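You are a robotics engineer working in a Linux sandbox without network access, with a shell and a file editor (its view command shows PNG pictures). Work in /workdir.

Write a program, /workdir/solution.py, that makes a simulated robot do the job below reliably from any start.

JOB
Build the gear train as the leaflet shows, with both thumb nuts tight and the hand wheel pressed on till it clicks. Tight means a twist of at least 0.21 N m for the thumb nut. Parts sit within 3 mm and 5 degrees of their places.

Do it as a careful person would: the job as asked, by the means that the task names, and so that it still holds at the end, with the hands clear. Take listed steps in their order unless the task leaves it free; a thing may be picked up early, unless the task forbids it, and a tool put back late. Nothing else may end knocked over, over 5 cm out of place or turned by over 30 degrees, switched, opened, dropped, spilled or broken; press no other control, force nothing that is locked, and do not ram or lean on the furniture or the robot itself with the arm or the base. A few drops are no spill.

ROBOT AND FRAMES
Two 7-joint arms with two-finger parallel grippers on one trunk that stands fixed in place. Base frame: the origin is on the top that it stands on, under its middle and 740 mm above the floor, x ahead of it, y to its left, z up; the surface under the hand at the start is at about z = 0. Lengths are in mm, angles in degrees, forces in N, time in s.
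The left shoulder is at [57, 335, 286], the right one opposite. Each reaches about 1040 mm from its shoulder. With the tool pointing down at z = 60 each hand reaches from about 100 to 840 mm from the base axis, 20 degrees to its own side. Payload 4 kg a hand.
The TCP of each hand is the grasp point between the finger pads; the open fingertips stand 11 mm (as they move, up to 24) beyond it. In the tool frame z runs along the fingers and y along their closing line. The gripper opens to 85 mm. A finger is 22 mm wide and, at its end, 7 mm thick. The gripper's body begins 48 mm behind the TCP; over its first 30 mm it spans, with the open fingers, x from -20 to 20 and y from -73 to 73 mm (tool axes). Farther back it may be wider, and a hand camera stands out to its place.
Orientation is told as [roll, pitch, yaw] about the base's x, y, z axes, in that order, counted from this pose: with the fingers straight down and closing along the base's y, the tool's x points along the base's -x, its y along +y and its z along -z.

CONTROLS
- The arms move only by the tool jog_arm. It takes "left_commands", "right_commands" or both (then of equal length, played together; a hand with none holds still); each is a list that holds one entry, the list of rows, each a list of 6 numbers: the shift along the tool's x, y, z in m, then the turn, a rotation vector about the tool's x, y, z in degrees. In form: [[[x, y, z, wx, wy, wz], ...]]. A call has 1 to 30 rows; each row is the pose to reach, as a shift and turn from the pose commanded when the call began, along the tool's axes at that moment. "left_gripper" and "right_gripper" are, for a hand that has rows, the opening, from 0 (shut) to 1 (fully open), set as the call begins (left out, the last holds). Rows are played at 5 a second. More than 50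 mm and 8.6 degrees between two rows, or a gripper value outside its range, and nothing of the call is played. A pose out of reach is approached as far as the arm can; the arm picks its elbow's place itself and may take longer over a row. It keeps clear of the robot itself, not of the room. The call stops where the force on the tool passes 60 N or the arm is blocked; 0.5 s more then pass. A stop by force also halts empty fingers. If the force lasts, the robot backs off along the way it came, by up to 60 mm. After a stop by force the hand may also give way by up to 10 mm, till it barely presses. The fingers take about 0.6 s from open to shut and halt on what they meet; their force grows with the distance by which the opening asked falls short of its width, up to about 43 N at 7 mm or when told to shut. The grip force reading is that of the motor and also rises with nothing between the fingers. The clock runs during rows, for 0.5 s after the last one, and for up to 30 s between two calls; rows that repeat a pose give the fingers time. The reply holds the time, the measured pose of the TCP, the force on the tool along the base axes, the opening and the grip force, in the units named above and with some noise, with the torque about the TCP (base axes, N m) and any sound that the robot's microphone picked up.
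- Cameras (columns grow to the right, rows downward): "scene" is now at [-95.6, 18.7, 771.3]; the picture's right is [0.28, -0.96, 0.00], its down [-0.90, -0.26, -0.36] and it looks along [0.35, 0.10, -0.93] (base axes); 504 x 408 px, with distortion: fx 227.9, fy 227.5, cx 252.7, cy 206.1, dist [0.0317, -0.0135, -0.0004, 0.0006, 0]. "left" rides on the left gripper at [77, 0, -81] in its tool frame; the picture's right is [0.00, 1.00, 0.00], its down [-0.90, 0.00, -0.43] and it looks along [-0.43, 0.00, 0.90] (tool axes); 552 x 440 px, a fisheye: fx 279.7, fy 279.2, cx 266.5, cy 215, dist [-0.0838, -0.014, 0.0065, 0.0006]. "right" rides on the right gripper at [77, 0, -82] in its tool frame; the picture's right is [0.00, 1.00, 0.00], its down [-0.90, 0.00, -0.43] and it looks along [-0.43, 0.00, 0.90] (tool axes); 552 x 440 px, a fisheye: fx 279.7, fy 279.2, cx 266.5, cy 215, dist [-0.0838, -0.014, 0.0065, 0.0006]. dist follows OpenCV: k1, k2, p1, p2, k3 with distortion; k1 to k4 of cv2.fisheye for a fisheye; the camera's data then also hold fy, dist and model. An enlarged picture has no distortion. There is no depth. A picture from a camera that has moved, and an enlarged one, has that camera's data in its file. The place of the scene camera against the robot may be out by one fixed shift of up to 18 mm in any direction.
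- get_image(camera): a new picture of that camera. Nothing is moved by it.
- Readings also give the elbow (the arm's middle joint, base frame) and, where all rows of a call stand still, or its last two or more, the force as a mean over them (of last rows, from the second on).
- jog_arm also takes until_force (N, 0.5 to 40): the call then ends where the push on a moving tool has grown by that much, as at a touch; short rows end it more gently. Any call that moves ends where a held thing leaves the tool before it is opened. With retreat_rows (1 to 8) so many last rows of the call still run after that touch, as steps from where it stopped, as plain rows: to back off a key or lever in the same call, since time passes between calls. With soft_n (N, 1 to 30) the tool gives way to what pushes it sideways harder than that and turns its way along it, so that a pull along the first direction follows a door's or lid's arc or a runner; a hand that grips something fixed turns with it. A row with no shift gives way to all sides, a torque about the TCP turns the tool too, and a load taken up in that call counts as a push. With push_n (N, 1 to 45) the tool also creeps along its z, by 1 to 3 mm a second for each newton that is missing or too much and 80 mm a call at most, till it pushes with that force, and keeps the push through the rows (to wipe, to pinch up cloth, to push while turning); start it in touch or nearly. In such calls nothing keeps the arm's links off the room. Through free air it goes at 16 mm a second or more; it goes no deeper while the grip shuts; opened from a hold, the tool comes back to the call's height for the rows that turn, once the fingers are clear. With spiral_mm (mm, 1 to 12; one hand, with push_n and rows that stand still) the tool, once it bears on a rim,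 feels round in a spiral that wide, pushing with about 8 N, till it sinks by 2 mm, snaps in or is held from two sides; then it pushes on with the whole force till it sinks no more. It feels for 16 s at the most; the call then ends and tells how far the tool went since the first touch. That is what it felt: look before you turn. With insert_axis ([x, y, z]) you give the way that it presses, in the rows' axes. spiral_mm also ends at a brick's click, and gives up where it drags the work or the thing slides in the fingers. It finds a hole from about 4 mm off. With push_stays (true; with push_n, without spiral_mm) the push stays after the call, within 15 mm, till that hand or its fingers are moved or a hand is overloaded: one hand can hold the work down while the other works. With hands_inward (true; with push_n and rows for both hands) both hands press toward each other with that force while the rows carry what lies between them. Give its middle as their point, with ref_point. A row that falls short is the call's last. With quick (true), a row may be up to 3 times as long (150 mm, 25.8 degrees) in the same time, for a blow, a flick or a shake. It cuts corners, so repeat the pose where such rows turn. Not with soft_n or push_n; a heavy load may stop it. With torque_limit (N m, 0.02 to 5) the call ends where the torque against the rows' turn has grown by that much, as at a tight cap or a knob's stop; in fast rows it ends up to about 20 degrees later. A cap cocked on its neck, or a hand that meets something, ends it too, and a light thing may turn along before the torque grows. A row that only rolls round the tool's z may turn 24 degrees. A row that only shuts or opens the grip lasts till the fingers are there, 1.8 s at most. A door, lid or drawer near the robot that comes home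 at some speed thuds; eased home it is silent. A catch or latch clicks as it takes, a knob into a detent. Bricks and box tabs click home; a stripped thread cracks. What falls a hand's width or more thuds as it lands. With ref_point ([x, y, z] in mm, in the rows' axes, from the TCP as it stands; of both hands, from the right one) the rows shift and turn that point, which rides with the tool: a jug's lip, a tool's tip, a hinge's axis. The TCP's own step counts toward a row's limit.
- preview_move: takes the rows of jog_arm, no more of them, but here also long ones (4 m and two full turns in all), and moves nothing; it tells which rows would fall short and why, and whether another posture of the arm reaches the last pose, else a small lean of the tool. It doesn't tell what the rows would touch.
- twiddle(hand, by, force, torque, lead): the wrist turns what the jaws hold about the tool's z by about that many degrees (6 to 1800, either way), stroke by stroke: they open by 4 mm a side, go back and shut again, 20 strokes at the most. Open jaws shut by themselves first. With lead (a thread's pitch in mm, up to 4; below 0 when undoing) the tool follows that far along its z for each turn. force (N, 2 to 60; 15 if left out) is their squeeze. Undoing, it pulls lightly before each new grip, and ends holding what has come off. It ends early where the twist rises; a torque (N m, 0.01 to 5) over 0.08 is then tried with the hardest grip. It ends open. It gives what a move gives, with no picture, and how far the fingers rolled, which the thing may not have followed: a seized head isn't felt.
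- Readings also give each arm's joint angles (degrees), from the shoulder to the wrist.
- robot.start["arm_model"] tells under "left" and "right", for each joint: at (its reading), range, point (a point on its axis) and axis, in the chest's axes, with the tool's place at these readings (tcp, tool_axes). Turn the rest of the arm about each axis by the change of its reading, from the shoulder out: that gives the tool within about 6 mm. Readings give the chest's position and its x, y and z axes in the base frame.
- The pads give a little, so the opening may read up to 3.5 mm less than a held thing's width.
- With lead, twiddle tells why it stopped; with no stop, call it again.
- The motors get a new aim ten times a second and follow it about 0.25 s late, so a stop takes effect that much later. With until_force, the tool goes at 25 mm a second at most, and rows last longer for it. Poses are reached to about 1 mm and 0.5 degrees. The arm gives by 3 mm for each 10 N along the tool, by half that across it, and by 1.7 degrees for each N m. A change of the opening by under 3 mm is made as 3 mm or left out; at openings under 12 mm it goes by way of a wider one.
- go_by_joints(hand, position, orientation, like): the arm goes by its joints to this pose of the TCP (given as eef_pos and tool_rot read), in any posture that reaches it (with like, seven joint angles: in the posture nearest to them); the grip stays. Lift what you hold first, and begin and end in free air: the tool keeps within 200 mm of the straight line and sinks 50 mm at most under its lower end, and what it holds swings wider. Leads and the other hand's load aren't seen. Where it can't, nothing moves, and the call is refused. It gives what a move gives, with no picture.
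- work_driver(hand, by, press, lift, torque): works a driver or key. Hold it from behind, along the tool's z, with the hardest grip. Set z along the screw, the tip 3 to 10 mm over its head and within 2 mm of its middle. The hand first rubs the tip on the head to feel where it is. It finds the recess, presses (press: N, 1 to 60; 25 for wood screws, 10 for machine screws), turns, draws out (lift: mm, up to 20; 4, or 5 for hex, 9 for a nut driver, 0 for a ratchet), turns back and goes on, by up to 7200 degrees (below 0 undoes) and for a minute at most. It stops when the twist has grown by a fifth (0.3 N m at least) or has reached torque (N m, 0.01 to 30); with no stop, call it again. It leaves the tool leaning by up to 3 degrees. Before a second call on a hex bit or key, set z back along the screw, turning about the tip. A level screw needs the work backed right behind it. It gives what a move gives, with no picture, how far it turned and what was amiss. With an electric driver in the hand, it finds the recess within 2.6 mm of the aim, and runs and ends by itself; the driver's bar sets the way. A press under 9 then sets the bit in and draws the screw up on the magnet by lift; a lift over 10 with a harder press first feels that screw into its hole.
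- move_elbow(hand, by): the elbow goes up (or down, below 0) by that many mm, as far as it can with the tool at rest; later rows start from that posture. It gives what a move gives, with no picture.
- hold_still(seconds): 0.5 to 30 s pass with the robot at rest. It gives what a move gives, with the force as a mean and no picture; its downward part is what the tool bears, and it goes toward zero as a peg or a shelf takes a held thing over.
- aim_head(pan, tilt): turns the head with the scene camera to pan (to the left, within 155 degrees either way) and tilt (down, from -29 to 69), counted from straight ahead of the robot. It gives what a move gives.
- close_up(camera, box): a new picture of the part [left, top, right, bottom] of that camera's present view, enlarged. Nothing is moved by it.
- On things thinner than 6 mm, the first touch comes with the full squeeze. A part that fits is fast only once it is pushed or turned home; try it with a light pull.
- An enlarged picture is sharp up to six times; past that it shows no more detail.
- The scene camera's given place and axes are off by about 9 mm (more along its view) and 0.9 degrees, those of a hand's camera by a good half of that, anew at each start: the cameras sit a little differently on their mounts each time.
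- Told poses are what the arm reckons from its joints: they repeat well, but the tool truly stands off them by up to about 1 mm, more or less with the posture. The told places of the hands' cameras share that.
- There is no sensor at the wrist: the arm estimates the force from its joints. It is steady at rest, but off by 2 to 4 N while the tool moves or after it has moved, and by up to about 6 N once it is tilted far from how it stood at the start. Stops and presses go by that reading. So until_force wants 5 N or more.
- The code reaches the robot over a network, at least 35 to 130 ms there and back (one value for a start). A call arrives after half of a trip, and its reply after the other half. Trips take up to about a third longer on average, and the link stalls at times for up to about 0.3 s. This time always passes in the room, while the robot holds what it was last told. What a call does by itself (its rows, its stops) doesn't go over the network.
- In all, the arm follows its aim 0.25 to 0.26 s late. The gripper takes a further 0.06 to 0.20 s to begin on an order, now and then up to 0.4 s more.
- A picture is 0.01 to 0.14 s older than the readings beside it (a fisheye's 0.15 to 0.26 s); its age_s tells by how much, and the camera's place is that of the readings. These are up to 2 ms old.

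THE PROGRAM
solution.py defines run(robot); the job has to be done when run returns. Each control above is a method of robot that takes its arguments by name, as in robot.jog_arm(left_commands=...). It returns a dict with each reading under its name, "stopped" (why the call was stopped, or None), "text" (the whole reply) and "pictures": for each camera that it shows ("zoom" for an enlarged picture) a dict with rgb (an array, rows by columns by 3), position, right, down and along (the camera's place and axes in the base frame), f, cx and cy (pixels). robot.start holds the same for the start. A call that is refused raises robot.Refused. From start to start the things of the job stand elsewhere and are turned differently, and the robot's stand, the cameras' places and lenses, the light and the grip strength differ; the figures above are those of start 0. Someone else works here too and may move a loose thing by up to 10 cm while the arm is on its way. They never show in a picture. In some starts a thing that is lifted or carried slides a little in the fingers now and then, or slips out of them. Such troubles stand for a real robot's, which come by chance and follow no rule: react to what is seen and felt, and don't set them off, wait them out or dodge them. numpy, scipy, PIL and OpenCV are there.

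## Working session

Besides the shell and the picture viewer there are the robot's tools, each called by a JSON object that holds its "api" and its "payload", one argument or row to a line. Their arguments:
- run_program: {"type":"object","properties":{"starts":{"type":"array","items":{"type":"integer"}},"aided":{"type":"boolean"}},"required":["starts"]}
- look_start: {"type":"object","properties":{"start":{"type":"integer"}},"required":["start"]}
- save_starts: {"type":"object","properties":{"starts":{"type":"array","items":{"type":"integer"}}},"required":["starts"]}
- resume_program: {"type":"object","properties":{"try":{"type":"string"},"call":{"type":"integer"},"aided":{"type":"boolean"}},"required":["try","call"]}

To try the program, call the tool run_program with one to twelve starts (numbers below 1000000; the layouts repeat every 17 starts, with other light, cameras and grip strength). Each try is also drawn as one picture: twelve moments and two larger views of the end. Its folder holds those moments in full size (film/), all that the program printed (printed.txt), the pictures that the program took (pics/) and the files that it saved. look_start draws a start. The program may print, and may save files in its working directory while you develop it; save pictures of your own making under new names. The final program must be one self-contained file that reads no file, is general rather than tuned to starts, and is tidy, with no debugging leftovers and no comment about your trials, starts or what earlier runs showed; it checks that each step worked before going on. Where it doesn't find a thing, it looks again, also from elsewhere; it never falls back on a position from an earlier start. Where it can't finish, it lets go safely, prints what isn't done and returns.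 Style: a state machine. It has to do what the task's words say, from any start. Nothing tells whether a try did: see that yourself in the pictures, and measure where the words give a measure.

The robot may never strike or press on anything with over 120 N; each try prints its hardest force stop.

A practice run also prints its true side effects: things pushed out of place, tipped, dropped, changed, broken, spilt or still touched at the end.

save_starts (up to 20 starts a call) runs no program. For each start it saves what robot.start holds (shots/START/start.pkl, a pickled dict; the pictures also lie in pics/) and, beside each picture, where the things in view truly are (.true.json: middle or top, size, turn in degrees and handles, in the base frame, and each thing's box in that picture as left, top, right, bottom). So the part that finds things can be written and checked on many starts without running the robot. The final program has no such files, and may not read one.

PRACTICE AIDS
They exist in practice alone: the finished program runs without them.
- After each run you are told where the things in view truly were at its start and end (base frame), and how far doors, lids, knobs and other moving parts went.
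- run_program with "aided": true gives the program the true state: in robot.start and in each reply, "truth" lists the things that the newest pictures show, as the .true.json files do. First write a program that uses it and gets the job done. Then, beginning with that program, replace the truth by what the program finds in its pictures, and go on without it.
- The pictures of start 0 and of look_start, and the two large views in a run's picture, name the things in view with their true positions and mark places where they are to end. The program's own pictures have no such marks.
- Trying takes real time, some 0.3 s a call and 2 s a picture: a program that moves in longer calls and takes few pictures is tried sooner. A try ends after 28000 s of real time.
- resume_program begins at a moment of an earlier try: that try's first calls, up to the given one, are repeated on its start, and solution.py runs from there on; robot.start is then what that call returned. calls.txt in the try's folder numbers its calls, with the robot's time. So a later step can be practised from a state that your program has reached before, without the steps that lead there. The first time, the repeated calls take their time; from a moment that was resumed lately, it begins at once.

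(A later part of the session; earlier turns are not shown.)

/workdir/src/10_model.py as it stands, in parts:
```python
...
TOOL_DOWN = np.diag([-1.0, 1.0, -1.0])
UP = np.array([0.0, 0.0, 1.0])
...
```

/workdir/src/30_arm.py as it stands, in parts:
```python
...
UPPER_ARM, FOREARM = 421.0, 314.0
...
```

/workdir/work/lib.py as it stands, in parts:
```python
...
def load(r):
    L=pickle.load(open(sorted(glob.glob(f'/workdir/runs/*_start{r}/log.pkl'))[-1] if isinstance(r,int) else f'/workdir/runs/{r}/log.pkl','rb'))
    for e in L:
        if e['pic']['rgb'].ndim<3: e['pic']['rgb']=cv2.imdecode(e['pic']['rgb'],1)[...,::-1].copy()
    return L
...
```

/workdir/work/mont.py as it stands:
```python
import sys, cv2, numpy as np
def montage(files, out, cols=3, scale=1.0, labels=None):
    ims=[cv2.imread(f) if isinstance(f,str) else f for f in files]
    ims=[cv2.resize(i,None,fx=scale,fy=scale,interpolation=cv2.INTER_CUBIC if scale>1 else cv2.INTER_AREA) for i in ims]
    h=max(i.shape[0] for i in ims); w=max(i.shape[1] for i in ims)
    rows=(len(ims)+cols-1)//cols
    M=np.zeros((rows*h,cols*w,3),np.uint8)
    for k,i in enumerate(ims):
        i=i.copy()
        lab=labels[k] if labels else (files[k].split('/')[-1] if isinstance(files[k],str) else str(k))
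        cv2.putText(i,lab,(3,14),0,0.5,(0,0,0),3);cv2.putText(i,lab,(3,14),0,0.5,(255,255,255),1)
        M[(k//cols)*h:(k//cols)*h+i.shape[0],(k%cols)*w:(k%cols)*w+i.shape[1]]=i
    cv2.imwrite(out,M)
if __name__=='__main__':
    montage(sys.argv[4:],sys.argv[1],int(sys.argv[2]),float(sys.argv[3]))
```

```bash
cd /workdir; cat runs/036_start229/printed.txt | cut -c1-200 | head -60; grep -n "SETBACK" runs/036_start229/detail.txt | head -40; cat dev/fault.py dev/fault5.py
```

```text
SLIDE red gear carry [89.5  0.8 95.5] 106
red gear: the left arm was stopped in row 6 (left hand): the held thing left the tool
E R S E R E S DROP yellow gear at [-68.  -3. 144.]
E yellow gear: no arm can take the yellow gear
yellow gear: no arm can take the yellow gear
R E SLIDE yellow gear seat [-0.4  0.6 -6.6] 0
DROP short spacer at [-80.  96. 124.]
E R E E DROP blue pinion at [ 51. -41. 164.]
E M E R E DROP long pillar at [299. -16. 139.]
E M SLIDE long pillar carry [-34.1 -15.6  95.5] 88
long pillar: the left arm was stopped in row 8 (left hand): the held thing left the tool
E R E DROP thumb nut at [148.  55. 124.]
E R thumb nut: the left arm fell short
R thumb nut: the right arm was stopped in row 6 (right hand): the held thing left the tool
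E R thumb nut: the fingers met something on the way down
R thumb nut: no clear way for the left arm
FAILED thumb nut
While clearing the hands: the left arm fell short
Not done: thumb nut, hand wheel
calls 925 cpu 74
91:SETBACK the left arm was stopped in row 6 (left hand): the held thing left the tool
311:SETBACK no arm can take the yellow gear
355:SETBACK no arm can take the yellow gear
1027:SETBACK the left arm was stopped in row 8 (left hand): the held thing left the tool
1325:SETBACK the left arm fell short
1359:SETBACK the right arm was stopped in row 6 (right hand): the held thing left the tool
1472:SETBACK the fingers met something on the way down
1543:SETBACK no clear way for the left arm

# ======== practice only: drop parts on purpose, skip the long nut turning
CAP=2000
STEPS=tuple(replace(s,seat=66) if s.kind is NUT else s for s in STEPS)
Arm.twist=lambda self,by,torque: True
_carry=Builder.carry; DONE=set(); RNG={}
def _dropping(self):
    n=len(self.steps)
    rng=RNG.setdefault(0,np.random.default_rng(int(abs(self.arms[0].mount[0])*1e6)))
    if n in DONE: return _carry(self)
    DONE.add(n)
    if rng.random()>DROP.get(self.step.kind.name,0.6): return _carry(self)
    CUR['state']='drop'
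    arm=self.arm; way=self.bench.way_to(arm,self.grip.lifted(self.goal()),self.grip.body)
    poses=subdivide([arm.pose,*way],20,6)
    k=int(rng.integers(0,len(poses))); lean=np.array([0,0,0,0,rng.uniform(-14,14)])
    if not arm.in_range(poses[k]+lean,10): lean*=0
    arm.follow([*poses[:k],poses[k]+lean])
    rows=arm.rows(poses[k:k+3]+lean); arm.jog(rows+rows[-1:]*8,self.grip.hold.width+10)
    print('DROP',self.step.kind.name,'at',to_local(self.bench.plate,poses[k][:3]).round())
    det('DROP'); raise Setback('dropped')
Builder.carry=_dropping
def _frun(self):
    state=self.survey
    while self.steps:
        while state and self.steps and self.patience>0:
            self.patience-=1
            try: state=state()
            except Setback as s:
                if str(s)!='dropped': print(f'{self.step.kind.name}: {s}')
                self.patience-=8; state=self.recover
        if self.steps:
            print('FAILED',self.step.kind.name); det('FAILED')
            if self.holding() or self.step.kind in (PILLAR,BRIDGE): break
            self.bench.mounted.append(Part(self.step.kind,np.array([-300,0,0.]))); self.steps.pop(0); self.begin_step(); state=self.recover
    self.finish()
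Builder.run=_frun
DROP={'red gear':.2,'yellow gear':.2,'green gear':.3,'blue pinion':.9,'long pillar':.7,'bearing bridge':.9,'hand wheel':1}; FAR=6

DROP={'red gear':.45,'yellow gear':.45,'green gear':.45,'short spacer':.6,'blue pinion':.7,'long pillar':.5,'bearing bridge':0,'thumb nut':.4,'hand wheel':.5}
```

```bash
cd /workdir; sed -n '125,185p' runs/036_start240/detail.txt | cut -c1-260; echo ......; sed -n '612,648p' runs/036_start240/detail.txt | cut -c1-260
```

```text
   pic 31 right
   part red gear [248.9 120.7  37. ] yaw 165 tilt 121 q 0.83 checked | err [-1.7  0.1  6.7] tilt 135
FIND red gear cpu 10
CHOOSE_GRASP red gear cpu 10
   move_elbow [ 50.9  36.8 -20.7  92.8  15.1  53.3  81.4] 
  plan right [248.9 120.7  37. ] [345.2  56.    4.   50.5  16.    0.    0. ] -15 [285.8 278.8   0. ]
APPROACH red gear cpu 10
  104 181.4 r [331.4 102.6 128.1  54.4  33.6] w67.2/0 F[-0.3  2.1 -1.9] {'right_gripper': 0.7825882352941178}   | [234.0, 125.0, 20.0] rel [-91.9 -92.2  68.7] tilt 135 z [-21.0, 60.0]
  105 185.5 r [235.1 124.6 127.1 -14.6  55.9] w67.2/0 F[ 1.9 -1.4  2.3] {'right_gripper': 0.7825882352941178}   | [234.0, 125.0, 20.0] rel [-89.3  -0.1  59.1] tilt 135 z [-21.0, 60.0]
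   pic 32 right
  108 187.9 r [233.9 124.9 123.4 -18.4  55.9] w67.2/0 F[ 0.9 -0.7  1.9]    | [234.0, 125.0, 20.0] rel [-85.6  -0.   58. ] tilt 135 z [-21.0, 60.0]
  109 190.5 r [233.6 125.2  88.7 -18.3  55.9] w67.2/0 F[-0.9  0.1  1. ] {'until_force': 9.0}   | [234.0, 125.0, 20.0] rel [-56.6   0.1  38.9] tilt 135 z [-21.0, 60.0]
   pic 33 right
   part red gear [247.8 120.8  37. ] yaw 161 tilt 121 q 0.74 checked | err [-2.5  1.4  6.7] tilt 135
GRASP red gear cpu 11
  112 192.8 r [233.7 125.2  88.9 -18.8  55.9] w67.2/0 F[-1.   0.   0.4]    | [234.0, 125.0, 20.0] rel [-56.9   0.2  38.9] tilt 135 z [-21.0, 60.0]
  113 196.1 r [233.9 125.4  43.1 -18.9  55.9] w67.2/0 F[-0.2 -0.5  1.8] {'until_force': 9.0}   | [234.0, 125.0, 20.0] rel [-19.    0.4  13.1] tilt 135 z [-21.0, 60.0]
  114 197.8 r [233.8 125.5  43.1 -18.9  55.9] w52.4/43 F[-0.3 -0.5  1.9] {'right_gripper': 0.0}   | [234.0, 125.0, 20.0] rel [-18.9   0.4  13.2] tilt 135 z [-21.0, 60.0]
  115 199.5 r [233.3 125.2 130.6 -18.9  56.3] w52.4/43 F[ 2.  -2.1  0. ]    | [234.0, 124.0, 107.0] rel [-19.1   0.8  14. ] tilt 136 z [67.0, 147.0]
CARRY red gear cpu 11
  116 203.3 r [298.1 275.7 120.4 345.1 -44.4] w52.4/44 F[ 1.3 -2.5 -3.4]    | [276.0, 281.0, 123.0] rel [-18.1   0.6  14. ] tilt 36 z [86.0, 161.0]
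SET_DOWN red gear cpu 11
  117 209.9 r [ 297.6  275.8  120.9 -140.   -44.5] w52.4/43 F[-0.9  0.5 -2.7]   ['the right upper arm leant on something, up to 11 N'] | [314.0, 292.0, 124.0] rel [-18.6   1.8  13.9] tilt 36 z [87.0, 161.0]
  118 211.4 r [ 298.   275.3  120.  -170.5  -44.1] w52.4/43 F[-1.3  0.9  1. ]   ['right hand out of reach, approached as far as the arm can: row 5 (row 5: the arm would mee'] | [321.0, 281.0, 123.0] rel [-19.1   1.8  14.3] tilt 36 z [85.0, 160.0]
SETBACK jog_arm was refused: row 1 steps farther than a row can; nothing moved
RECOVER red gear cpu 11
PUT_ASIDE red gear cpu 11
   move_elbow [  56.8   77.8  -78.4   77.1  -66.9 -105.2 -119.6] 
CARRY red gear cpu 12
   move_elbow [  56.8   77.8  -78.4   77.1  -66.9 -105.2 -119.6] 
  121 218.3 r [381.7 258.4 133.6 -71.7 -43.9] w52.4/43 F[ 2.7  0.3 -3.1]  stopped in row 15 (right hand): the arm was blocked (upper arm on so ['the right upper arm leant on something, up to 67 N', 'hardest press of base, trunk or arm so far: 66 N', 'stops so 
SETBACK the right arm was stopped in row 15 (right hand): the arm was blocked (upper arm on something outside)
RECOVER red gear cpu 12
PUT_ASIDE red gear cpu 12
   move_elbow [  19.4   58.3  -49.5   84.7 -175.3  -25.2   63.2] 
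     preview right hand would fall short: row 4, 5, 6, 7, 8, 9 (row 4: the arm would meet the other arm; short by 5.0 mm and 6.0 degrees; another posture of the arm reaches the last p
     preview right hand would fall short: row 4, 5, 6, 7, 8, 9 (row 4: the arm would meet the other arm; short by 19.0 mm and 26.0 degrees; another posture of the arm reaches the last
     preview right hand would fall short: row 4, 5, 6, 7, 8, 9 (row 4: the arm would meet the other arm; short by 6.0 mm and 8.0 degrees; another posture of the arm reaches the last p
     preview right hand would fall short: row 4, 5, 6, 7, 8, 9 (row 4: the arm would meet the other arm; short by 21.0 mm and 27.0 degrees; another posture of the arm reaches the last
     preview right hand would fall short: row 7, 8, 9, 10 (row 7: joint 5, 7 at its end (1 is at the shoulder); short by 36.0 mm and 35.0 degrees; another posture of the arm reaches t
     preview right hand would fall short: row 5, 6, 7, 8, 9, 10 (row 5: the arm would meet the other arm; short by 32.0 mm and 31.0 degrees; another posture of the arm reaches the las
     preview right hand would fall short: row 4, 5, 6, 7, 8, 9, 10 (row 4: the arm would meet the other arm; short by 4.0 mm and 4.0 degrees; another posture of the arm reaches the la
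     preview right hand would fall short: row 4, 5, 6, 7, 8, 9, 10 (row 4: the arm would meet the other arm; short by 9.0 mm and 8.0 degrees; another posture of the arm reaches the la
     preview right hand would fall short: row 7, 8, 9, 10 (row 7: joint 5, 7 at its end (1 is at the shoulder); short by 44.0 mm and 36.0 degrees; another posture of the arm reaches t
     preview right hand would fall short: row 7, 8, 9, 10 (row 7: joint 5, 7 at its end (1 is at the shoulder); short by 44.0 mm and 36.0 degrees; another posture of the arm reaches t
     preview right hand would fall short: row 6, 7, 8, 9, 10 (row 6: joint 5, 7 at its end (1 is at the shoulder); short by 6.0 mm and 5.0 degrees; another posture of the arm reaches 
     preview right hand would fall short: row 5, 6, 7, 8, 9, 10 (row 5: the arm would meet the other arm; short by 33.0 mm and 26.0 degrees; another posture of the arm reaches the las
   move_elbow [  19.4   58.4  -49.5   84.7 -175.2  -25.2   63.2] 
CARRY red gear cpu 12
   move_elbow [  19.4   58.4  -49.5   84.7 -175.2  -25.2   63.2] 
  125 229.4 r [ 425.3  221.7  119.8 -215.   -44.3] w52.4/44 F[-0.6 -0.6  2.4]   ['hardest press of base, trunk or arm so far: 66 N', 'stops so far: 1'] | [445.0, 210.0, 123.0] rel [-18.6   1.7  13.7] tilt 36 z [85.0, 160.0]
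SET_DOWN red gear cpu 12
  126 233.6 r [424.2 222.4 119.9 -90.  -44. ] w52.4/44 F[ 0.8  0.2 -3.4]   ['hardest press of base, trunk or arm so far: 66 N', 'stops so far: 1'] | [422.0, 246.0, 123.0] rel [-19.1   2.2  14.2] tilt 36 z [85.0, 160.0]
  127 236.7 r [424.6 221.  119.5 -21.9 -44. ] w52.4/42 F[ 2.7 -0.6 -4.1]   ['right hand out of reach, approached as far as the arm can: row 10 (row 10: joint 4 at its ', 'hardest press of base, trunk or arm so far: 66 N', 'stops so far: 1'] | [402.0, 228.0, 12
SETBACK jog_arm was refused: row 1 steps farther than a row can; nothing moved
RECOVER red gear cpu 12
PUT_ASIDE red gear cpu 12
   move_elbow [ 40.8  84.   41.2   2.9 -82.2 112.4 -70.3] 
CARRY red gear cpu 13
   move_elbow [ 40.8  84.   41.2   2.9 -82.2 112.4 -70.3] 
  130 240.8 r [379.3 272.  119.8 -34.7 -44. ] w52.4/44 F[ 1.9 -0.6 -4.1]   ['hardest press of base, trunk or arm so far: 66 N', 'stops so far: 1'] | [359.0, 284.0, 122.0] rel [-18.4   1.7  14.8] tilt 36 z [85.0, 160.0]
......
     preview left hand would fall short: row 3, 4, 5 (row 3: joint 6, 7 at its end (1 is at the shoulder); short by 1.0 mm and 7.0 degrees; another posture of the arm reaches the last
     preview left hand would fall short: row 4, 5 (row 4: joint 6, 7 at its end (1 is at the shoulder); short by 8.0 mm and 16.0 degrees; another posture of the arm reaches the last p
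     preview left hand would fall short: row 4, 5 (row 4: joint 6, 7 at its end (1 is at the shoulder); short by 8.0 mm and 16.0 degrees; another posture of the arm reaches the last p
     preview left hand would fall short: row 3, 4, 5 (row 3: joint 6, 7 at its end (1 is at the shoulder); short by 8.0 mm and 16.0 degrees; another posture of the arm reaches the las
     preview left hand would fall short: row 3, 4, 5 (row 3: joint 6, 7 at its end (1 is at the shoulder); short by 8.0 mm and 16.0 degrees; another posture of the arm reaches the las
     preview left hand would fall short: row 4, 5 (row 4: joint 6, 7 at its end (1 is at the shoulder); short by 1.0 mm and 22.0 degrees; another posture of the arm reaches the last p
     preview left hand would fall short: row 4, 5 (row 4: joint 6, 7 at its end (1 is at the shoulder); short by 1.0 mm and 22.0 degrees; another posture of the arm reaches the last p
     preview left hand would fall short: row 3, 4, 5 (row 3: joint 6, 7 at its end (1 is at the shoulder); short by 4.0 mm and 10.0 degrees; another posture of the arm reaches the las
     preview left hand would fall short: row 3, 4, 5 (row 3: joint 6, 7 at its end (1 is at the shoulder); short by 4.0 mm and 10.0 degrees; another posture of the arm reaches the las
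     preview left hand would fall short: row 4, 5 (row 4: joint 6, 7 at its end (1 is at the shoulder); short by 8.0 mm and 18.0 degrees; another posture of the arm reaches the last p
  382 666.7 l [333.2 362.4 127.4  57.9   0.3] w85.2/0 F[ 2.3 -0.5 -0.4] {'left_gripper': 1.0}  ['hardest press of base, trunk or arm so far: 66 N', 'stops so far: 1'] | [300.0, 382.0, 13.0] rel [ -1.6 -37.9 114.6] tilt 103 z [-13.0, 38.0]
   pic 89 left
   part blue pinion [298.9 413.   20. ] yaw 271 tilt 103 q 0.95 checked | err [-0.4 -0.2 -0.1] tilt 103
FIND blue pinion cpu 30
CHOOSE_GRASP blue pinion cpu 30
   move_elbow [  53.2   34.7   86.   133.6  135.3  -53.2 -175.3] 
     preview left hand would fall short: row 2, 3 (row 2: joint 6, 7 at its end (1 is at the shoulder); short by 8.0 mm and 19.0 degrees; another posture of the arm reaches the last p
     preview left hand would fall short: row 2, 3, 4 (row 2: joint 6, 7 at its end (1 is at the shoulder); short by 1.0 mm and 24.0 degrees; another posture of the arm reaches the las
   move_elbow [  53.2   34.7   86.   133.6  135.3  -53.2 -175.3] 
  plan left [298.9 413.   20. ] [271.2 -44.   24.   24.8  16.    0.    0. ] -55 [349.4 342.5   0. ]
APPROACH blue pinion cpu 31
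   move_elbow [  53.2   34.7   86.   133.6  135.3  -53.2 -175.3] 
  388 674.5 l [316.1 370.3 128.2 -18.8 -22.9] w40.8/0 F[ 1.8  1.8 -1.3] {'left_gripper': 0.4795294117647059}  ['hardest press of base, trunk or arm so far: 66 N', 'stops so far: 1'] | [300.0, 382.0, 13.0] rel [ 27.3  -5.7 113.5] tilt 103 z [-13.0, 38.0]
  389 677.2 l [299.3 378.3 128.5 271.1 -43.8] w40.8/0 F[ 1.6  2.7 -3.9] {'left_gripper': 0.4795294117647059}  ['hardest press of base, trunk or arm so far: 66 N', 'stops so far: 1'] | [300.0, 382.0, 13.0] rel [77.3 -1.1 85.9] tilt 103 z [-13.0, 38.0]
   pic 90 left
  392 679.7 l [299.1 377.4 127.4 255.3 -43.6] w40.8/0 F[ 1.2  2.2 -3.4]   ['left hand out of reach, approached as far as the arm can: row 3 (row 3: joint 4 at its end', 'hardest press of base, trunk or arm so far: 66 N', 'stops so far: 1'] | [300.0, 382.0, 13.
SETBACK jog_arm was refused: row 1 steps farther than a row can; nothing moved
RECOVER blue pinion cpu 31
TAKE_STOCK blue pinion cpu 31
   move_elbow [ 89.3  47.9  74.7 144.8 174.4 -23.8 -89.6] 
  394 682.4 l [299.1 377.6 127.4 254.8 -43.7] w40.8/0 F[ 1.8  2.2 -2.4]   ['left hand out of reach, approached as far as the arm can: row 1 (row 1: joint 4, 5 at its ', 'hardest press of base, trunk or arm so far: 66 N', 'stops so far: 1'] | [300.0, 382.0, 13.
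SETBACK jog_arm was refused: row 1 steps farther than a row can; nothing moved
RECOVER blue pinion cpu 31
TAKE_STOCK blue pinion cpu 31
   move_elbow [ 89.5  47.8  74.8 145.1 174.5 -23.3 -89.4] 
SETBACK no clear way for the left arm
RECOVER blue pinion cpu 31
```

```bash
cd /workdir; sed -n '1305,1365p' runs/036_start229/detail.txt | grep -v preview | cut -c1-250; echo ......; sed -n '1455,1560p' runs/036_start229/detail.txt | grep -v preview | cut -c1-250
```

```text
   move_elbow [ 105.9   52.4   77.7  103.3  125.4  -72.3 -175.1] 
   move_elbow [ 105.9   52.4   77.7  103.3  125.4  -72.3 -175.1] 
   move_elbow [ 105.9   52.4   77.7  103.3  125.4  -72.3 -175.1] 
   move_elbow [ 105.9   52.4   77.7  103.3  125.4  -72.3 -175.1] 
   move_elbow [ 105.9   52.4   77.7  103.3  125.4  -72.3 -175.1] 
  plan left [300.6 -76.9  15. ] [254.8  48.    9.   28.1  16.    0.    0. ] -95 [ 215.6 -130.2    0. ]
APPROACH thumb nut cpu 62
   move_elbow [ 105.9   52.4   77.8  103.3  125.4  -72.3 -175.1] 
  814 1435.8 l [267.9 -66.3 127.8 -17.4   0.1] w44.8/0 F[-0.8 -0.6  0.9] {'left_gripper': 0.5190588235294118}  ['left hand out of reach, approached as far as the arm can: row 1 (row 1: the arm would meet'] 
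SETBACK the left arm fell short
RECOVER thumb nut cpu 62
TAKE_STOCK thumb nut cpu 62
   move_elbow [ 105.9   52.4   77.7  103.3  125.4  -72.3 -175.1] 
  816 1440.8 l [462.5 393.7 224.6  31.3   0. ] w84.8/0 F[-1.8 -1.2  2. ] {'left_gripper': 1.0}   
  817 1444.8 l [122.7 692.4 321.4  80.2   0.1] w84.8/0 F[-0.5 -1.7  3.9] {'left_gripper': 1.0}   
   move_elbow [ -40.2    9.9   47.9   95.9  172.7  -77.4 -170.9] 
   parked left [ -40.2    9.9   47.9   95.9  172.7  -77.4 -170.9]
   pic 184 scene
   pic 185 scene
   pic 186 scene
   pic 187 scene
   pic 188 scene
   pic 189 scene
   part hand wheel [  31.2 -203.6   -0. ] yaw 0 tilt 0 q 0.97 
   part thumb nut [302.4 -76.4  15. ] yaw 0 tilt 180 q 0.99 checked
FIND thumb nut cpu 63
CHOOSE_GRASP thumb nut cpu 63
  plan right [302.4 -76.4  15. ] [434.8 -36.    9.   28.1  16.    0.    0. ] -55 [258.1 -87.9   0. ]
APPROACH thumb nut cpu 63
  825 1452.3 r [ 417.8 -333.3  319.3   16.9  -22.6] w44.4/0 F[-0.7  1.8  2.1] {'right_gripper': 0.5190588235294118}   
  826 1456.1 r [305.5 -67.2 128.2  74.8 -36. ] w44.4/0 F[-1.5  2.9  0.2] {'right_gripper': 0.5190588235294118}   
   pic 190 right
  829 1458.4 r [304.6 -68.  122.3  74.7 -36. ] w44.4/0 F[-0.1  2.3  0.8]    
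  830 1461.8 r [304.4 -67.8  71.8  74.8 -35.9] w44.4/0 F[-0.5  2.2 -0.1] {'until_force': 9.0}   
   pic 191 right
   part thumb nut [301.8 -77.6  15. ] yaw 0 tilt 180 q 0.87 checked
GRASP thumb nut cpu 64
  833 1464.0 r [304.4 -67.9  71.9  74.8 -35.9] w44.4/0 F[-0.5  2.5  0.1]    
  834 1467.1 r [303.7 -68.8  27.1  74.8 -35.9] w44.4/0 F[-0.4  3.4  0.2] {'until_force': 9.0}   
  835 1468.9 r [303.7 -68.7  27.2  74.7 -35.9] w27.6/41 F[-0.2  3.4  0.6] {'right_gripper': 0.0}   | [301.0, -78.0, 8.0] rel [ 3.4 -0.2 21.2] tilt 180 z [0.0, 15.0]
  836 1470.6 r [303.8 -68.  125.1  74.8 -36.3] w0.0/32 F[ 0.   2.4 -0.5]  stopped in row 6 (right hand): the held thi  | [301.0, -79.0, 14.0] rel [56.6  0.6 96.3] tilt 90 z [-5.0, 33.0]
SETBACK the right arm was stopped in row 6 (right hand): the held thing left the tool
RECOVER thumb nut cpu 64
  837 1471.6 r [304.  -67.9 128.1  74.8 -36.3] w0.0/32 F[-1.   2.1 -0.3]    | [299.0, -75.0, 13.0] rel [61.6 -2.5 97.6] tilt 90 z [-6.0, 32.0]
TAKE_STOCK thumb nut cpu 64
  838 1475.6 r [303.8 -68.  267.7 -37.6  -9.6] w85.3/0 F[-1.   2.6  1. ] {'right_gripper': 1.0}   | [299.0, -75.0, 13.0] rel [ 42.9   9.4 251. ] tilt 90 z [-6.0, 32.0]
  839 1479.3 r [ 416.7 -333.8  319.5  -80.    -0. ] w85.3/0 F[-1.7  3.5  0.5] {'right_gripper': 1.0}   | [299.0, -75.0, 13.0] rel [-275.3   69.4  306.9] tilt 90 z [-6.0, 32.0]
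  840 1483.2 r [ 123.5 -693.3  319.   -80.4    0. ] w85.3/0 F[-0.8  2.6 -0.2] {'right_gripper': 1.0}   | [299.0, -75.0, 13.0] rel [-580.4 -275.1  307. ] tilt 90 z [-6.0, 32.0]
......
   move_elbow [ 105.7   52.1   77.6  103.3  125.9  -72.5 -175.4] 
   move_elbow [ 105.7   52.1   77.6  103.3  125.9  -72.5 -175.4] 
  plan left [305.6 -70.8  13. ] [208.8 -28.    9.   28.1  16.    0.    0. ] -135 [174.  166.9   0. ]
APPROACH thumb nut cpu 66
   move_elbow [ 105.7   52.1   77.6  103.3  125.9  -72.5 -175.4] 
  869 1522.6 l [290.6 -79.3 128.1 208.9 -27.9] w44.8/0 F[ 0.1 -0.3  1.3] {'left_gripper': 0.5190588235294118}   | [299.0, -75.0, 13.0] rel [ 45.5  -0.5 106.1] tilt 90 z [-6.0, 32.0]
   pic 201 left
  872 1528.0 l [ 291.6  -78.1  126.9 -275.8  -28.1] w44.8/0 F[-1.4 -1.4  1.4]    | [299.0, -75.0, 13.0] rel [57.1  6.3 98.7] tilt 90 z [-6.0, 32.0]
  873 1532.0 l [ 291.1  -79.5  123.4 -394.2  -28.2] w44.8/0 F[ 1.3 -0.6  4.9]    | [299.0, -75.0, 13.0] rel [55.7 -8.5 95.4] tilt 90 z [-6.0, 32.0]
  874 1533.2 l [ 289.7  -78.7  124.8 -411.8  -28.1] w44.8/0 F[ 0.2 -2.7  3.6]   ['left hand out of reach, approached as far as the arm can: row 3 (row 3: joint 5, 7 at its '] | [299.0, -75.0, 13.0] rel [55.2 -9.1 97.3] tilt 90 z [-6.0, 32.0]
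  875 1536.6 l [ 289.9  -80.    78.9 -411.9  -26.9] w44.8/0 F[-1.5 -0.9  4. ] {'until_force': 9.0} row 15 (left hand): the force on the tool changed by as much as was asked; the commanded p  | [299.0, -75.0, 13.0] rel [31.3 -9.8 58.1] tilt 90 z [-6.0
SETBACK the fingers met something on the way down
RECOVER thumb nut cpu 67
  876 1537.8 l [ 290.   -80.4  128.1 -411.9  -27.1] w44.8/0 F[-1.  -1.4  3.9]    | [299.0, -75.0, 13.0] rel [ 53.6 -10.6 101.9] tilt 90 z [-6.0, 32.0]
TAKE_STOCK thumb nut cpu 67
  877 1542.1 l [ 455.5  148.7  177.5 -285.1  -19.9] w84.8/0 F[-0.7 -0.1  1.8] {'left_gripper': 1.0}   | [370.0, 193.0, 74.0] rel [ 54.3 -94.4  90.1] tilt 0 z [66.0, 81.0]
  878 1546.3 l [ 467.9  414.   225.7 -158.4  -12.9] w84.8/0 F[ 1.  -2.3 -0.2] {'left_gripper': 1.0}   | [370.0, 193.0, 74.0] rel [ 202.2 -168.6  110.2] tilt 0 z [66.0, 81.0]
  879 1550.5 l [319.2 615.9 277.3 -32.   -6. ] w84.8/0 F[ 0.3 -1.6  2.9] {'left_gripper': 1.0}   | [370.0, 193.0, 74.0] rel [287.  332.  173.7] tilt 0 z [66.0, 81.0]
  880 1554.4 l [124.4 693.9 320.9  80.1   0.1] w84.8/0 F[-0.4 -0.5  3.2] {'left_gripper': 1.0}   | [370.0, 193.0, 74.0] rel [-451.6  329.3  244.4] tilt 0 z [66.0, 81.0]
   move_elbow [ -29.2   12.8   63.2   96.   168.7  -78.2 -166. ] 
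   parked left [ -29.2   12.8   63.2   96.   168.7  -78.2 -166. ]
   pic 202 scene
   pic 203 scene
   pic 204 scene
   pic 205 scene
   pic 206 scene
   pic 207 scene
   part hand wheel [  31.2 -203.6   -0. ] yaw 0 tilt 0 q 0.98  | err [ 1.2  2.4 -0. ] tilt 0
   part thumb nut [307.3 -70.1  13. ] yaw 209 tilt 90 q 0.99 checked | err [1.8 1.2 0. ] tilt 90
FIND thumb nut cpu 67
CHOOSE_GRASP thumb nut cpu 67
   move_elbow [ -45.1    9.5   41.4   95.7  173.9  -77.2 -172.5] 
   move_elbow [ -45.1    9.5   41.5   95.7  173.9  -77.2 -172.5] 
   move_elbow [ -45.1    9.5   41.5   95.7  173.9  -77.2 -172.5] 
   move_elbow [ -45.1    9.5   41.5   95.7  173.9  -77.2 -172.5] 
   move_elbow [ -45.1    9.5   41.5   95.7  173.9  -77.2 -172.5] 
   move_elbow [ -45.1    9.5   41.5   95.7  173.9  -77.2 -172.5] 
   move_elbow [ -45.1    9.5   41.5   95.7  173.9  -77.2 -172.5] 
  plan left [307.3 -70.1  13. ] [209.4 -20.    9.   28.1  16.    0.    0. ] 25 [258.1 -87.9   0. ]
APPROACH thumb nut cpu 68
   move_elbow [ -45.1    9.5   41.5   95.7  173.9  -77.2 -172.5] 
  896 1571.3 l [473.5 402.1 224.7 -35.3  -9.8] w44.8/0 F[-1.7 -2.   3.7] {'left_gripper': 0.5190588235294118}   | [370.0, 193.0, 74.0] rel [ 61.5 231.  141.5] tilt 0 z [66.0, 81.0]
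  897 1575.7 l [ 293.9  -77.1  128.9 -150.9  -19.8] w44.8/0 F[0.2 0.1 1.9] {'left_gripper': 0.5190588235294118}   | [299.0, -75.0, 13.0] rel [ 34.1  -0.8 110.9] tilt 90 z [-6.0, 32.0]
   pic 208 left
  900 1578.0 l [ 293.8  -77.5  123.3 -151.3  -20.2] w44.8/0 F[-0.9 -1.3  1.5]    | [299.0, -75.0, 13.0] rel [ 32.7   0.1 105.5] tilt 90 z [-6.0, 32.0]
  901 1581.4 l [ 293.3  -76.9   70.7 -151.3  -20.2] w44.8/0 F[-0.4  0.   3.2] {'until_force': 9.0}   | [299.0, -75.0, 13.0] rel [14.4 -0.9 56.2] tilt 90 z [-6.0, 32.0]
   pic 209 left
   part thumb nut [306.  -70.8  13. ] yaw 205 tilt 90 q 0.98 checked | err [0.2 1.  0. ] tilt 90
GRASP thumb nut cpu 68
  904 1583.7 l [ 293.1  -77.1   71.  -154.2  -20. ] w44.8/0 F[-2.1 -0.6  2.1]    | [299.0, -75.0, 13.0] rel [14.  -1.1 56.6] tilt 90 z [-6.0, 32.0]
  905 1584.6 l [ 292.9  -77.    71.2 -154.8  -19.7] w44.8/0 F[-2.1 -0.5  1.8]    | [299.0, -75.0, 13.0] rel [13.6 -0.8 56.9] tilt 90 z [-6.0, 32.0]
  906 1587.6 l [ 292.6  -76.9   28.1 -154.8  -19.7] w44.8/0 F[ 0.9 -0.4  1.6] {'until_force': 9.0}   | [299.0, -75.0, 13.0] rel [-1.1 -1.  16.4] tilt 90 z [-6.0, 32.0]
  907 1589.3 l [ 292.5  -77.1   28.3 -154.8  -19.7] w28.4/41 F[ 0.6 -0.4  1.9] {'left_gripper': 0.0}   | [299.0, -75.0, 13.0] rel [-1.2 -0.9 16.7] tilt 90 z [-6.0, 32.0]
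  908 1591.1 l [ 292.3  -77.2  126.8 -154.8  -19.7] w28.4/40 F[-0.9 -0.9  1.4]    | [299.0, -75.0, 112.0] rel [-1.6 -0.9 16.3] tilt 90 z [93.0, 131.0]
CARRY thumb nut cpu 68
   move_elbow [ 98.3  39.3  39.9  98.8 174.3 -49.4 -86.9] 
SETBACK no clear way for the left arm
RECOVER thumb nut cpu 69
PUT_ASIDE thumb nut cpu 69
   move_elbow [ 98.3  39.4  40.   98.8 174.3 -49.4 -86.8] 
   move_elbow [ 98.3  39.4  40.   98.8 174.3 -49.4 -86.8] 
   move_elbow [ 98.3  39.4  40.   98.8 174.3 -49.4 -86.8] 
```

```bash
cd /workdir/work; cat > t_bend.py <<'E'
from lib import *
import glob
rows=[]
for f in sorted(glob.glob('/workdir/runs/0[23]*_start*/log.pkl')):
    try: L=pickle.load(open(f,'rb'))
    except Exception as e: continue
    flipped=None
    for i,e in enumerate(L):
        if e['cam']=='scene': continue
        s=e['cam']; r=e['read']; j=np.array(r[s+'_joint angles'])
        rows.append((f.split('/')[3],i,s,np.array(r[s+'_eef_pos']),np.array(r[s+'_tool_rot']),j,np.array(r[s+'_elbow'])))
        if j[5]<0 and flipped is None: flipped=i; print(f.split('/')[3],i,e['state'],s,j)
pickle.dump(rows,open('joints.pkl','wb')); print(len(rows),len({r[0] for r in rows}))
E
time python3 t_bend.py
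```

```text
022_start123 68 examine left [ 81.6  23.5  20.2 116.2 168.6 -41.9 -72.7]
022_start124 35 approach left [ 31.   38.1   1.9 141.   87.4 -56.9  -1. ]
022_start127 55 approach left [ -0.1  36.8  10.  129.1  78.6 -53.3 -19.7]
022_start128 68 approach right [  99.3   60.8  -27.1   74.3 -116.6  -98.4   31.7]
022_start135 87 approach right [ 59.6  25.1 -24.7 137.  -46.2 -23.3  38.5]
024_start136 51 examine right [  62.6   68.5  -57.2   39.7 -128.5  -87.7   68.8]
024_start146 117 approach left [ 37.4  26.1  17.  136.9  40.7 -27.5 -28. ]
025_start150 51 approach right [ 68.   47.8   3.1 107.2  15.  -35.8  -9.8]
025_start151 112 approach right [ 95.8  28.2  25.5 140.8  -9.8  -7.1 -23.3]
025_start154 208 approach right [106.5  23.3  37.2 136.9 -21.3  -4.4  -8.2]
026_start158 34 approach left [ 91.   31.9  20.2 141.1  26.2 -43.6 -17.8]
032_start189 27 approach right [ 55.8  33.  -29.3 127.1 -32.2 -20.8  41.5]
032_start191 29 examine right [  52.2   29.1  -31.9  110.8 -159.2  -45.8   64.5]
035_start220 66 approach right [ 80.2  24.5  13.6 133.4 -22.8 -12.7   5.7]
036_start227 161 approach left [ 94.6  47.2  26.2  97.3  27.7  -9.5 -48.9]
036_start228 151 examine left [ 78.6  34.8  23.   96.  163.6 -52.8 -71.2]
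036_start229 77 approach right [ 36.7  63.5 -55.5 112.9 -13.5 -36.   62.2]
036_start231 114 approach right [ 25.9  59.6 -60.4 138.2 -18.4 -54.9  59.8]
036_start232 160 examine left [ 93.3  38.7  25.6  89.2 161.1 -56.7 -70.2]
036_start233 40 examine left [ 25.   34.   21.9  97.2 164.4 -51.8 -71.7]
036_start240 32 approach right [ 101.3   51.5    5.6   90.5 -131.1  -73.1   38.4]
5462 83
real	0m1.703s
user	0m1.280s
sys	0m0.468s
```

```bash
cd /workdir/work; cat > t_bend2.py <<'E'
from lib import *
rows=pickle.load(open('joints.pkl','rb'))
out=[]
for run_,i,s,pos,rot,j,elb in rows:
    sign=1 if s=='left' else -1
    sh=np.array([60,330*sign,286.])
    ax=Rotation.from_euler('xyz',rot,degrees=True).as_matrix()@TOOL_DOWN
    z=ax[:,2]; w=pos-309.5*z-sh; span=np.linalg.norm(w); r=np.hypot(*w[:2])
    slope=math.degrees(math.atan2(w[2],r))-math.degrees(math.acos(np.clip((FOREARM**2+span**2-UPPER_ARM**2)/(2*FOREARM*span),-1,1)))
    outw=np.r_[w[:2]/r,0]
    fore=math.cos(math.radians(slope))*outw+math.sin(math.radians(slope))*UP
    inward=math.sin(math.radians(slope))*outw-math.cos(math.radians(slope))*UP
    side=np.cross(UP,outw)
    lean=math.degrees(math.acos(-z[2]))
    ang=math.degrees(math.acos(np.clip(fore@z,-1,1)))
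    out.append((run_,i,s,lean,math.degrees(math.asin(z@inward)),math.degrees(math.asin(z@side)),ang,j))
up=[o for o in out if o[3]<3]
print('upright min bend',np.percentile([o[4] for o in up],[0,1,5,50]))
seen=set()
for o in out:
    if o[3]>8 and (o[0],o[1]-1) not in seen:
        if o[4]<25: print(o[0],o[1],o[2],'lean %.0f in %.0f side %.0f ang %.0f'%o[3:7],o[7].round())
    if o[3]>8: seen.add((o[0],o[1]))
print(len(seen)//2)
E
python3 t_bend2.py
```

```text
Traceback (most recent call last):
  File "/workdir/work/t_bend2.py", line 14, in <module>
    lean=math.degrees(math.acos(-z[2]))
                      ~~~~~~~~~^^^^^^^
ValueError: math domain error
```

```bash
cd /workdir/work; sed -i 's/math.acos(-z\[2\])/math.acos(min(1,-z[2]))/' t_bend2.py; python3 t_bend2.py
```

```text
upright min bend [18.45 25.5  34.37 48.41]
022_start124 35 left lean 56 in -3 side -56 ang 56 [ 31.  38.   2. 141.  87. -57.  -1.]
022_start124 79 right lean 12 in 24 side -8 ang 25 [ -6.  15. -21. 133.  30.  28. 108.]
022_start125 49 left lean 16 in 16 side -4 ang 16 [ 30.  17. -31. 134.  20.  17.  -7.]
022_start127 55 left lean 52 in -9 side -46 ang 47 [ -0.  37.  10. 129.  79. -53. -20.]
022_start127 78 left lean 12 in 20 side -1 ang 20 [ 104.   14.   38.  136.  153.  -23. -145.]
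022_start135 87 right lean 36 in -16 side -7 ang 17 [ 60.  25. -25. 137. -46. -23.  38.]
022_start135 143 left lean 24 in 6 side 1 ang 6 [ 12.  19.   1. 132.   8.   6. -10.]
023_start143 37 right lean 60 in 11 side -55 ang 57 [  88.   63.   20.   68.   60.   47. -115.]
024_start137 115 left lean 36 in 18 side -35 ang 41 [ 55.  32.  11. 117. -66.  46. -48.]
024_start138 32 right lean 52 in 14 side -49 ang 52 [  69.   51.   -6.   87.   76.   56. -127.]
024_start138 212 right lean 18 in 21 side -5 ang 22 [ 69.  25.  13. 117.  -3.  21. -11.]
024_start146 117 left lean 40 in -21 side -10 ang 23 [ 37.  26.  17. 137.  41. -28. -28.]
024_start147 141 left lean 48 in 25 side 48 ang 58 [ 109.   44.   28.  108.   43.   44. -128.]
025_start150 51 right lean 60 in -34 side 8 ang 35 [ 68.  48.   3. 107.  15. -36. -10.]
025_start150 182 left lean 48 in -38 side 8 ang 39 [109.  42.  56. 142.  30. -45. -49.]
025_start150 187 left lean 48 in -23 side -31 ang 41 [ 71.  33.  27. 138.  61. -53. -23.]
025_start151 51 right lean 48 in 4 side 37 ang 37 [ 29.  57. -49.  95.  -4.  10.  64.]
025_start151 90 left lean 60 in -4 side 53 ang 53 [ 103.   48.   10.  105.   93.   46. -150.]
025_start151 111 right lean 24 in 6 side -13 ang 14 [109.  18.  41. 138.  -7.   7. -21.]
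025_start154 208 right lean 32 in -4 side -17 ang 17 [106.  23.  37. 137. -21.  -4.  -8.]
025_start154 215 right lean 32 in -5 side -16 ang 17 [105.  23.  36. 137. -21.  -5.  -8.]
025_start154 222 right lean 32 in -5 side -16 ang 17 [101.  22.  31. 137. -38.  -6.  10.]
025_start154 230 right lean 32 in -5 side -16 ang 17 [107.  24.  40. 137.   6.  -5. -34.]
025_start154 238 right lean 32 in -5 side -16 ang 16 [108.  24.  40. 137.  12.  -4. -40.]
026_start158 34 left lean 48 in -39 side -9 ang 40 [ 91.  32.  20. 141.  26. -44. -18.]
032_start189 27 right lean 40 in -17 side 3 ang 18 [ 56.  33. -29. 127. -32. -21.  42.]
032_start189 32 right lean 48 in 14 side -46 ang 49 [ 106.   44.   10.  101. -114.  -43.   51.]
035_start220 66 right lean 36 in -12 side -11 ang 16 [ 80.  24.  14. 133. -23. -13.   6.]
036_start227 161 left lean 48 in -9 side 10 ang 14 [ 95.  47.  26.  97.  28. -10. -49.]
036_start227 188 right lean 40 in -19 side -18 ang 27 [ 16.  26. -12. 138. -50. -30.  25.]
036_start228 77 left lean 56 in 14 side -55 ang 59 [ 18.  84. -83.  92.  45.  36.  49.]
036_start229 77 right lean 60 in -37 side 18 ang 42 [ 37.  64. -56. 113. -14. -36.  62.]
036_start231 114 right lean 56 in -50 side 15 ang 54 [ 26.  60. -60. 138. -18. -55.  60.]
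036_start232 148 left lean 60 in 12 side 60 ang 62 [  99.   49.   -6.  104.   79.   67. -150.]
036_start240 65 left lean 12 in 24 side -8 ang 25 [  27.   15.   35.  134.  -36.   30. -101.]
036_start241 251 right lean 60 in -3 side 56 ang 56 [ 39.  70. -64. 110. -13.   7.  96.]
214
```

```bash
cd /workdir/work; cat > t_elb.py <<'E'
from lib import *
rows=pickle.load(open('joints.pkl','rb'))
out=[]
for run_,i,s,pos,rot,j,elb in rows:
    ax=Rotation.from_euler('xyz',rot,degrees=True).as_matrix()@TOOL_DOWN
    lean=math.degrees(math.acos(min(1,-ax[2,2])))
    sw=math.degrees(math.asin(math.sin(math.radians(j[1]))*math.sin(math.radians(j[2]))))
    out.append((elb[2],sw,lean,run_,i,s,j.round(),pos.round()))
out.sort(key=lambda o:o[0])
seen=set();n=0
for o in out:
    if (o[3],o[4]//4) in seen: continue
    seen.add((o[3],o[4]//4)); n+=1
    if n<22: print('z %.0f swing %.0f lean %.0f'%o[:3],*o[3:])
up=[o for o in out if o[2]<3]
print(np.percentile([o[0] for o in up],[0,1,5,50]),np.percentile([abs(o[1]) for o in up],[50,95,99,100]))
E
python3 t_elb.py; cd ..; grep -l "leant on" runs/*/detail.txt; grep -h -o "the [a-z ]* leant on[^']*" runs/*/detail.txt | sort | uniq -c
```

```text
z 274 swing -81 lean 60 036_start229 44 left [-29.  92. -82.  60.  33. 108. 111.] [465. 234.  80.]
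z 291 swing -77 lean 60 036_start231 44 left [-25.  90. -77.  63.  32. 109. 117.] [431. 227.  79.]
z 292 swing -80 lean 56 036_start228 78 left [ 18.  90. -80.  92.  49.  33.  52.] [ 176. -260.   71.]
z 298 swing -85 lean 60 036_start231 43 left [-26.  89. -85.  64.  32. 113. 109.] [431. 225. 128.]
z 300 swing -84 lean 60 036_start229 43 left [-29.  89. -84.  61.  30. 110. 108.] [464. 234. 128.]
z 340 swing -77 lean 48 036_start241 210 left [-101.   83.  -79.  134.   58.   39.   49.] [337. 368.  72.]
z 367 swing 75 lean 1 022_start123 72 left [  91.   78.   99.   61.   96. -103. -175.] [ 336. -232.  124.]
z 368 swing -79 lean 0 024_start136 58 right [  41.   80.  -94.  100. -101.  -92.  174.] [134. 128.  79.]
z 378 swing -7 lean 44 036_start231 181 right [ 61.  78.  -7.  28. -18. 111. -36.] [198. 196.  72.]
z 379 swing -59 lean 60 036_start241 252 right [ 40.  78. -62. 109.  -9.   4.  98.] [-77. 216.  71.]
z 392 swing -9 lean 44 024_start138 102 right [ 63.  76.  -9.  33. -12. 110. -30.] [186. 176.  72.]
z 398 swing -3 lean 36 036_start234 152 right [ 58.  75.  -3.  29. -22. 102. -44.] [249. 232.  72.]
z 399 swing -73 lean 0 022_start128 85 right [  -2.   75.  -98.  129. -106.  -87.  172.] [ 272. -106.   79.]
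z 399 swing -0 lean 40 025_start151 76 left [ 68.  74.  -0.  32. -10. 112. -15.] [ 204. -166.   72.]
z 400 swing -8 lean 36 035_start217 59 right [ 57.  74.  -8.  30. -18. 101. -46.] [250. 230.  72.]
z 403 swing -74 lean 20 033_start195 65 left [ 79.  75. -85. 104.  85.  99.  26.] [ -72. -103.   71.]
z 408 swing 56 lean 44 036_start232 234 left [  37.   72.   61.   72.  125. -113. -170.] [446. 160.  71.]
z 409 swing -0 lean 32 036_start234 180 right [ 54.  73.  -0.  31. -30.  87. -68.] [313. 295.  72.]
z 410 swing -62 lean 40 022_start128 79 right [  42.   74.  -66.   81. -154.  -63.   89.] [ 37. 171.  71.]
z 411 swing -1 lean 44 024_start137 94 right [ 61.  73.  -1.  39. -25. 104. -35.] [199. 189.  72.]
z 414 swing -8 lean 28 025_start154 174 left [ 78.  72.  -9.  30.  22. 102.  29.] [ 239. -229.   73.]
[367.2  464.15 521.03 634.9 ] [ 8.3  30.29 50.04 78.62]
runs/036_start240/detail.txt
      1 the right upper arm leant on something, up to 11 N
      1 the right upper arm leant on something, up to 67 N
```

```bash
cd /workdir/work; cat > t_leaf.py <<'E'
from lib import *
for f in sorted(glob.glob('/workdir/runs/0[23]*_start*/log.pkl')):
    try: L=pickle.load(open(f,'rb'))
    except Exception as e: continue
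    prev=None
    for i,e in enumerate(L):
        t=[t for t in e['truth'] or [] if t['name']=='leaflet']
        if t:
            c=np.array([*t[0]['centre'],t[0]['yaw']])
            if prev is not None and np.abs(c-prev[1]).max()>1.1: print(f.split('/')[3],prev[0],i,prev[1],c)
            prev=(i,c)
E
python3 t_leaf.py
```

```text
036_start229 201 208 [ 506.  -79.  133. -136.] [ 511.  -85.  133. -135.]
036_start232 231 232 [ 514.  -68.  133. -134.] [ 516.  -69.  133. -134.]
036_start240 33 36 [ 465. -104.  133. -133.] [ 495. -146.  133. -135.]
```

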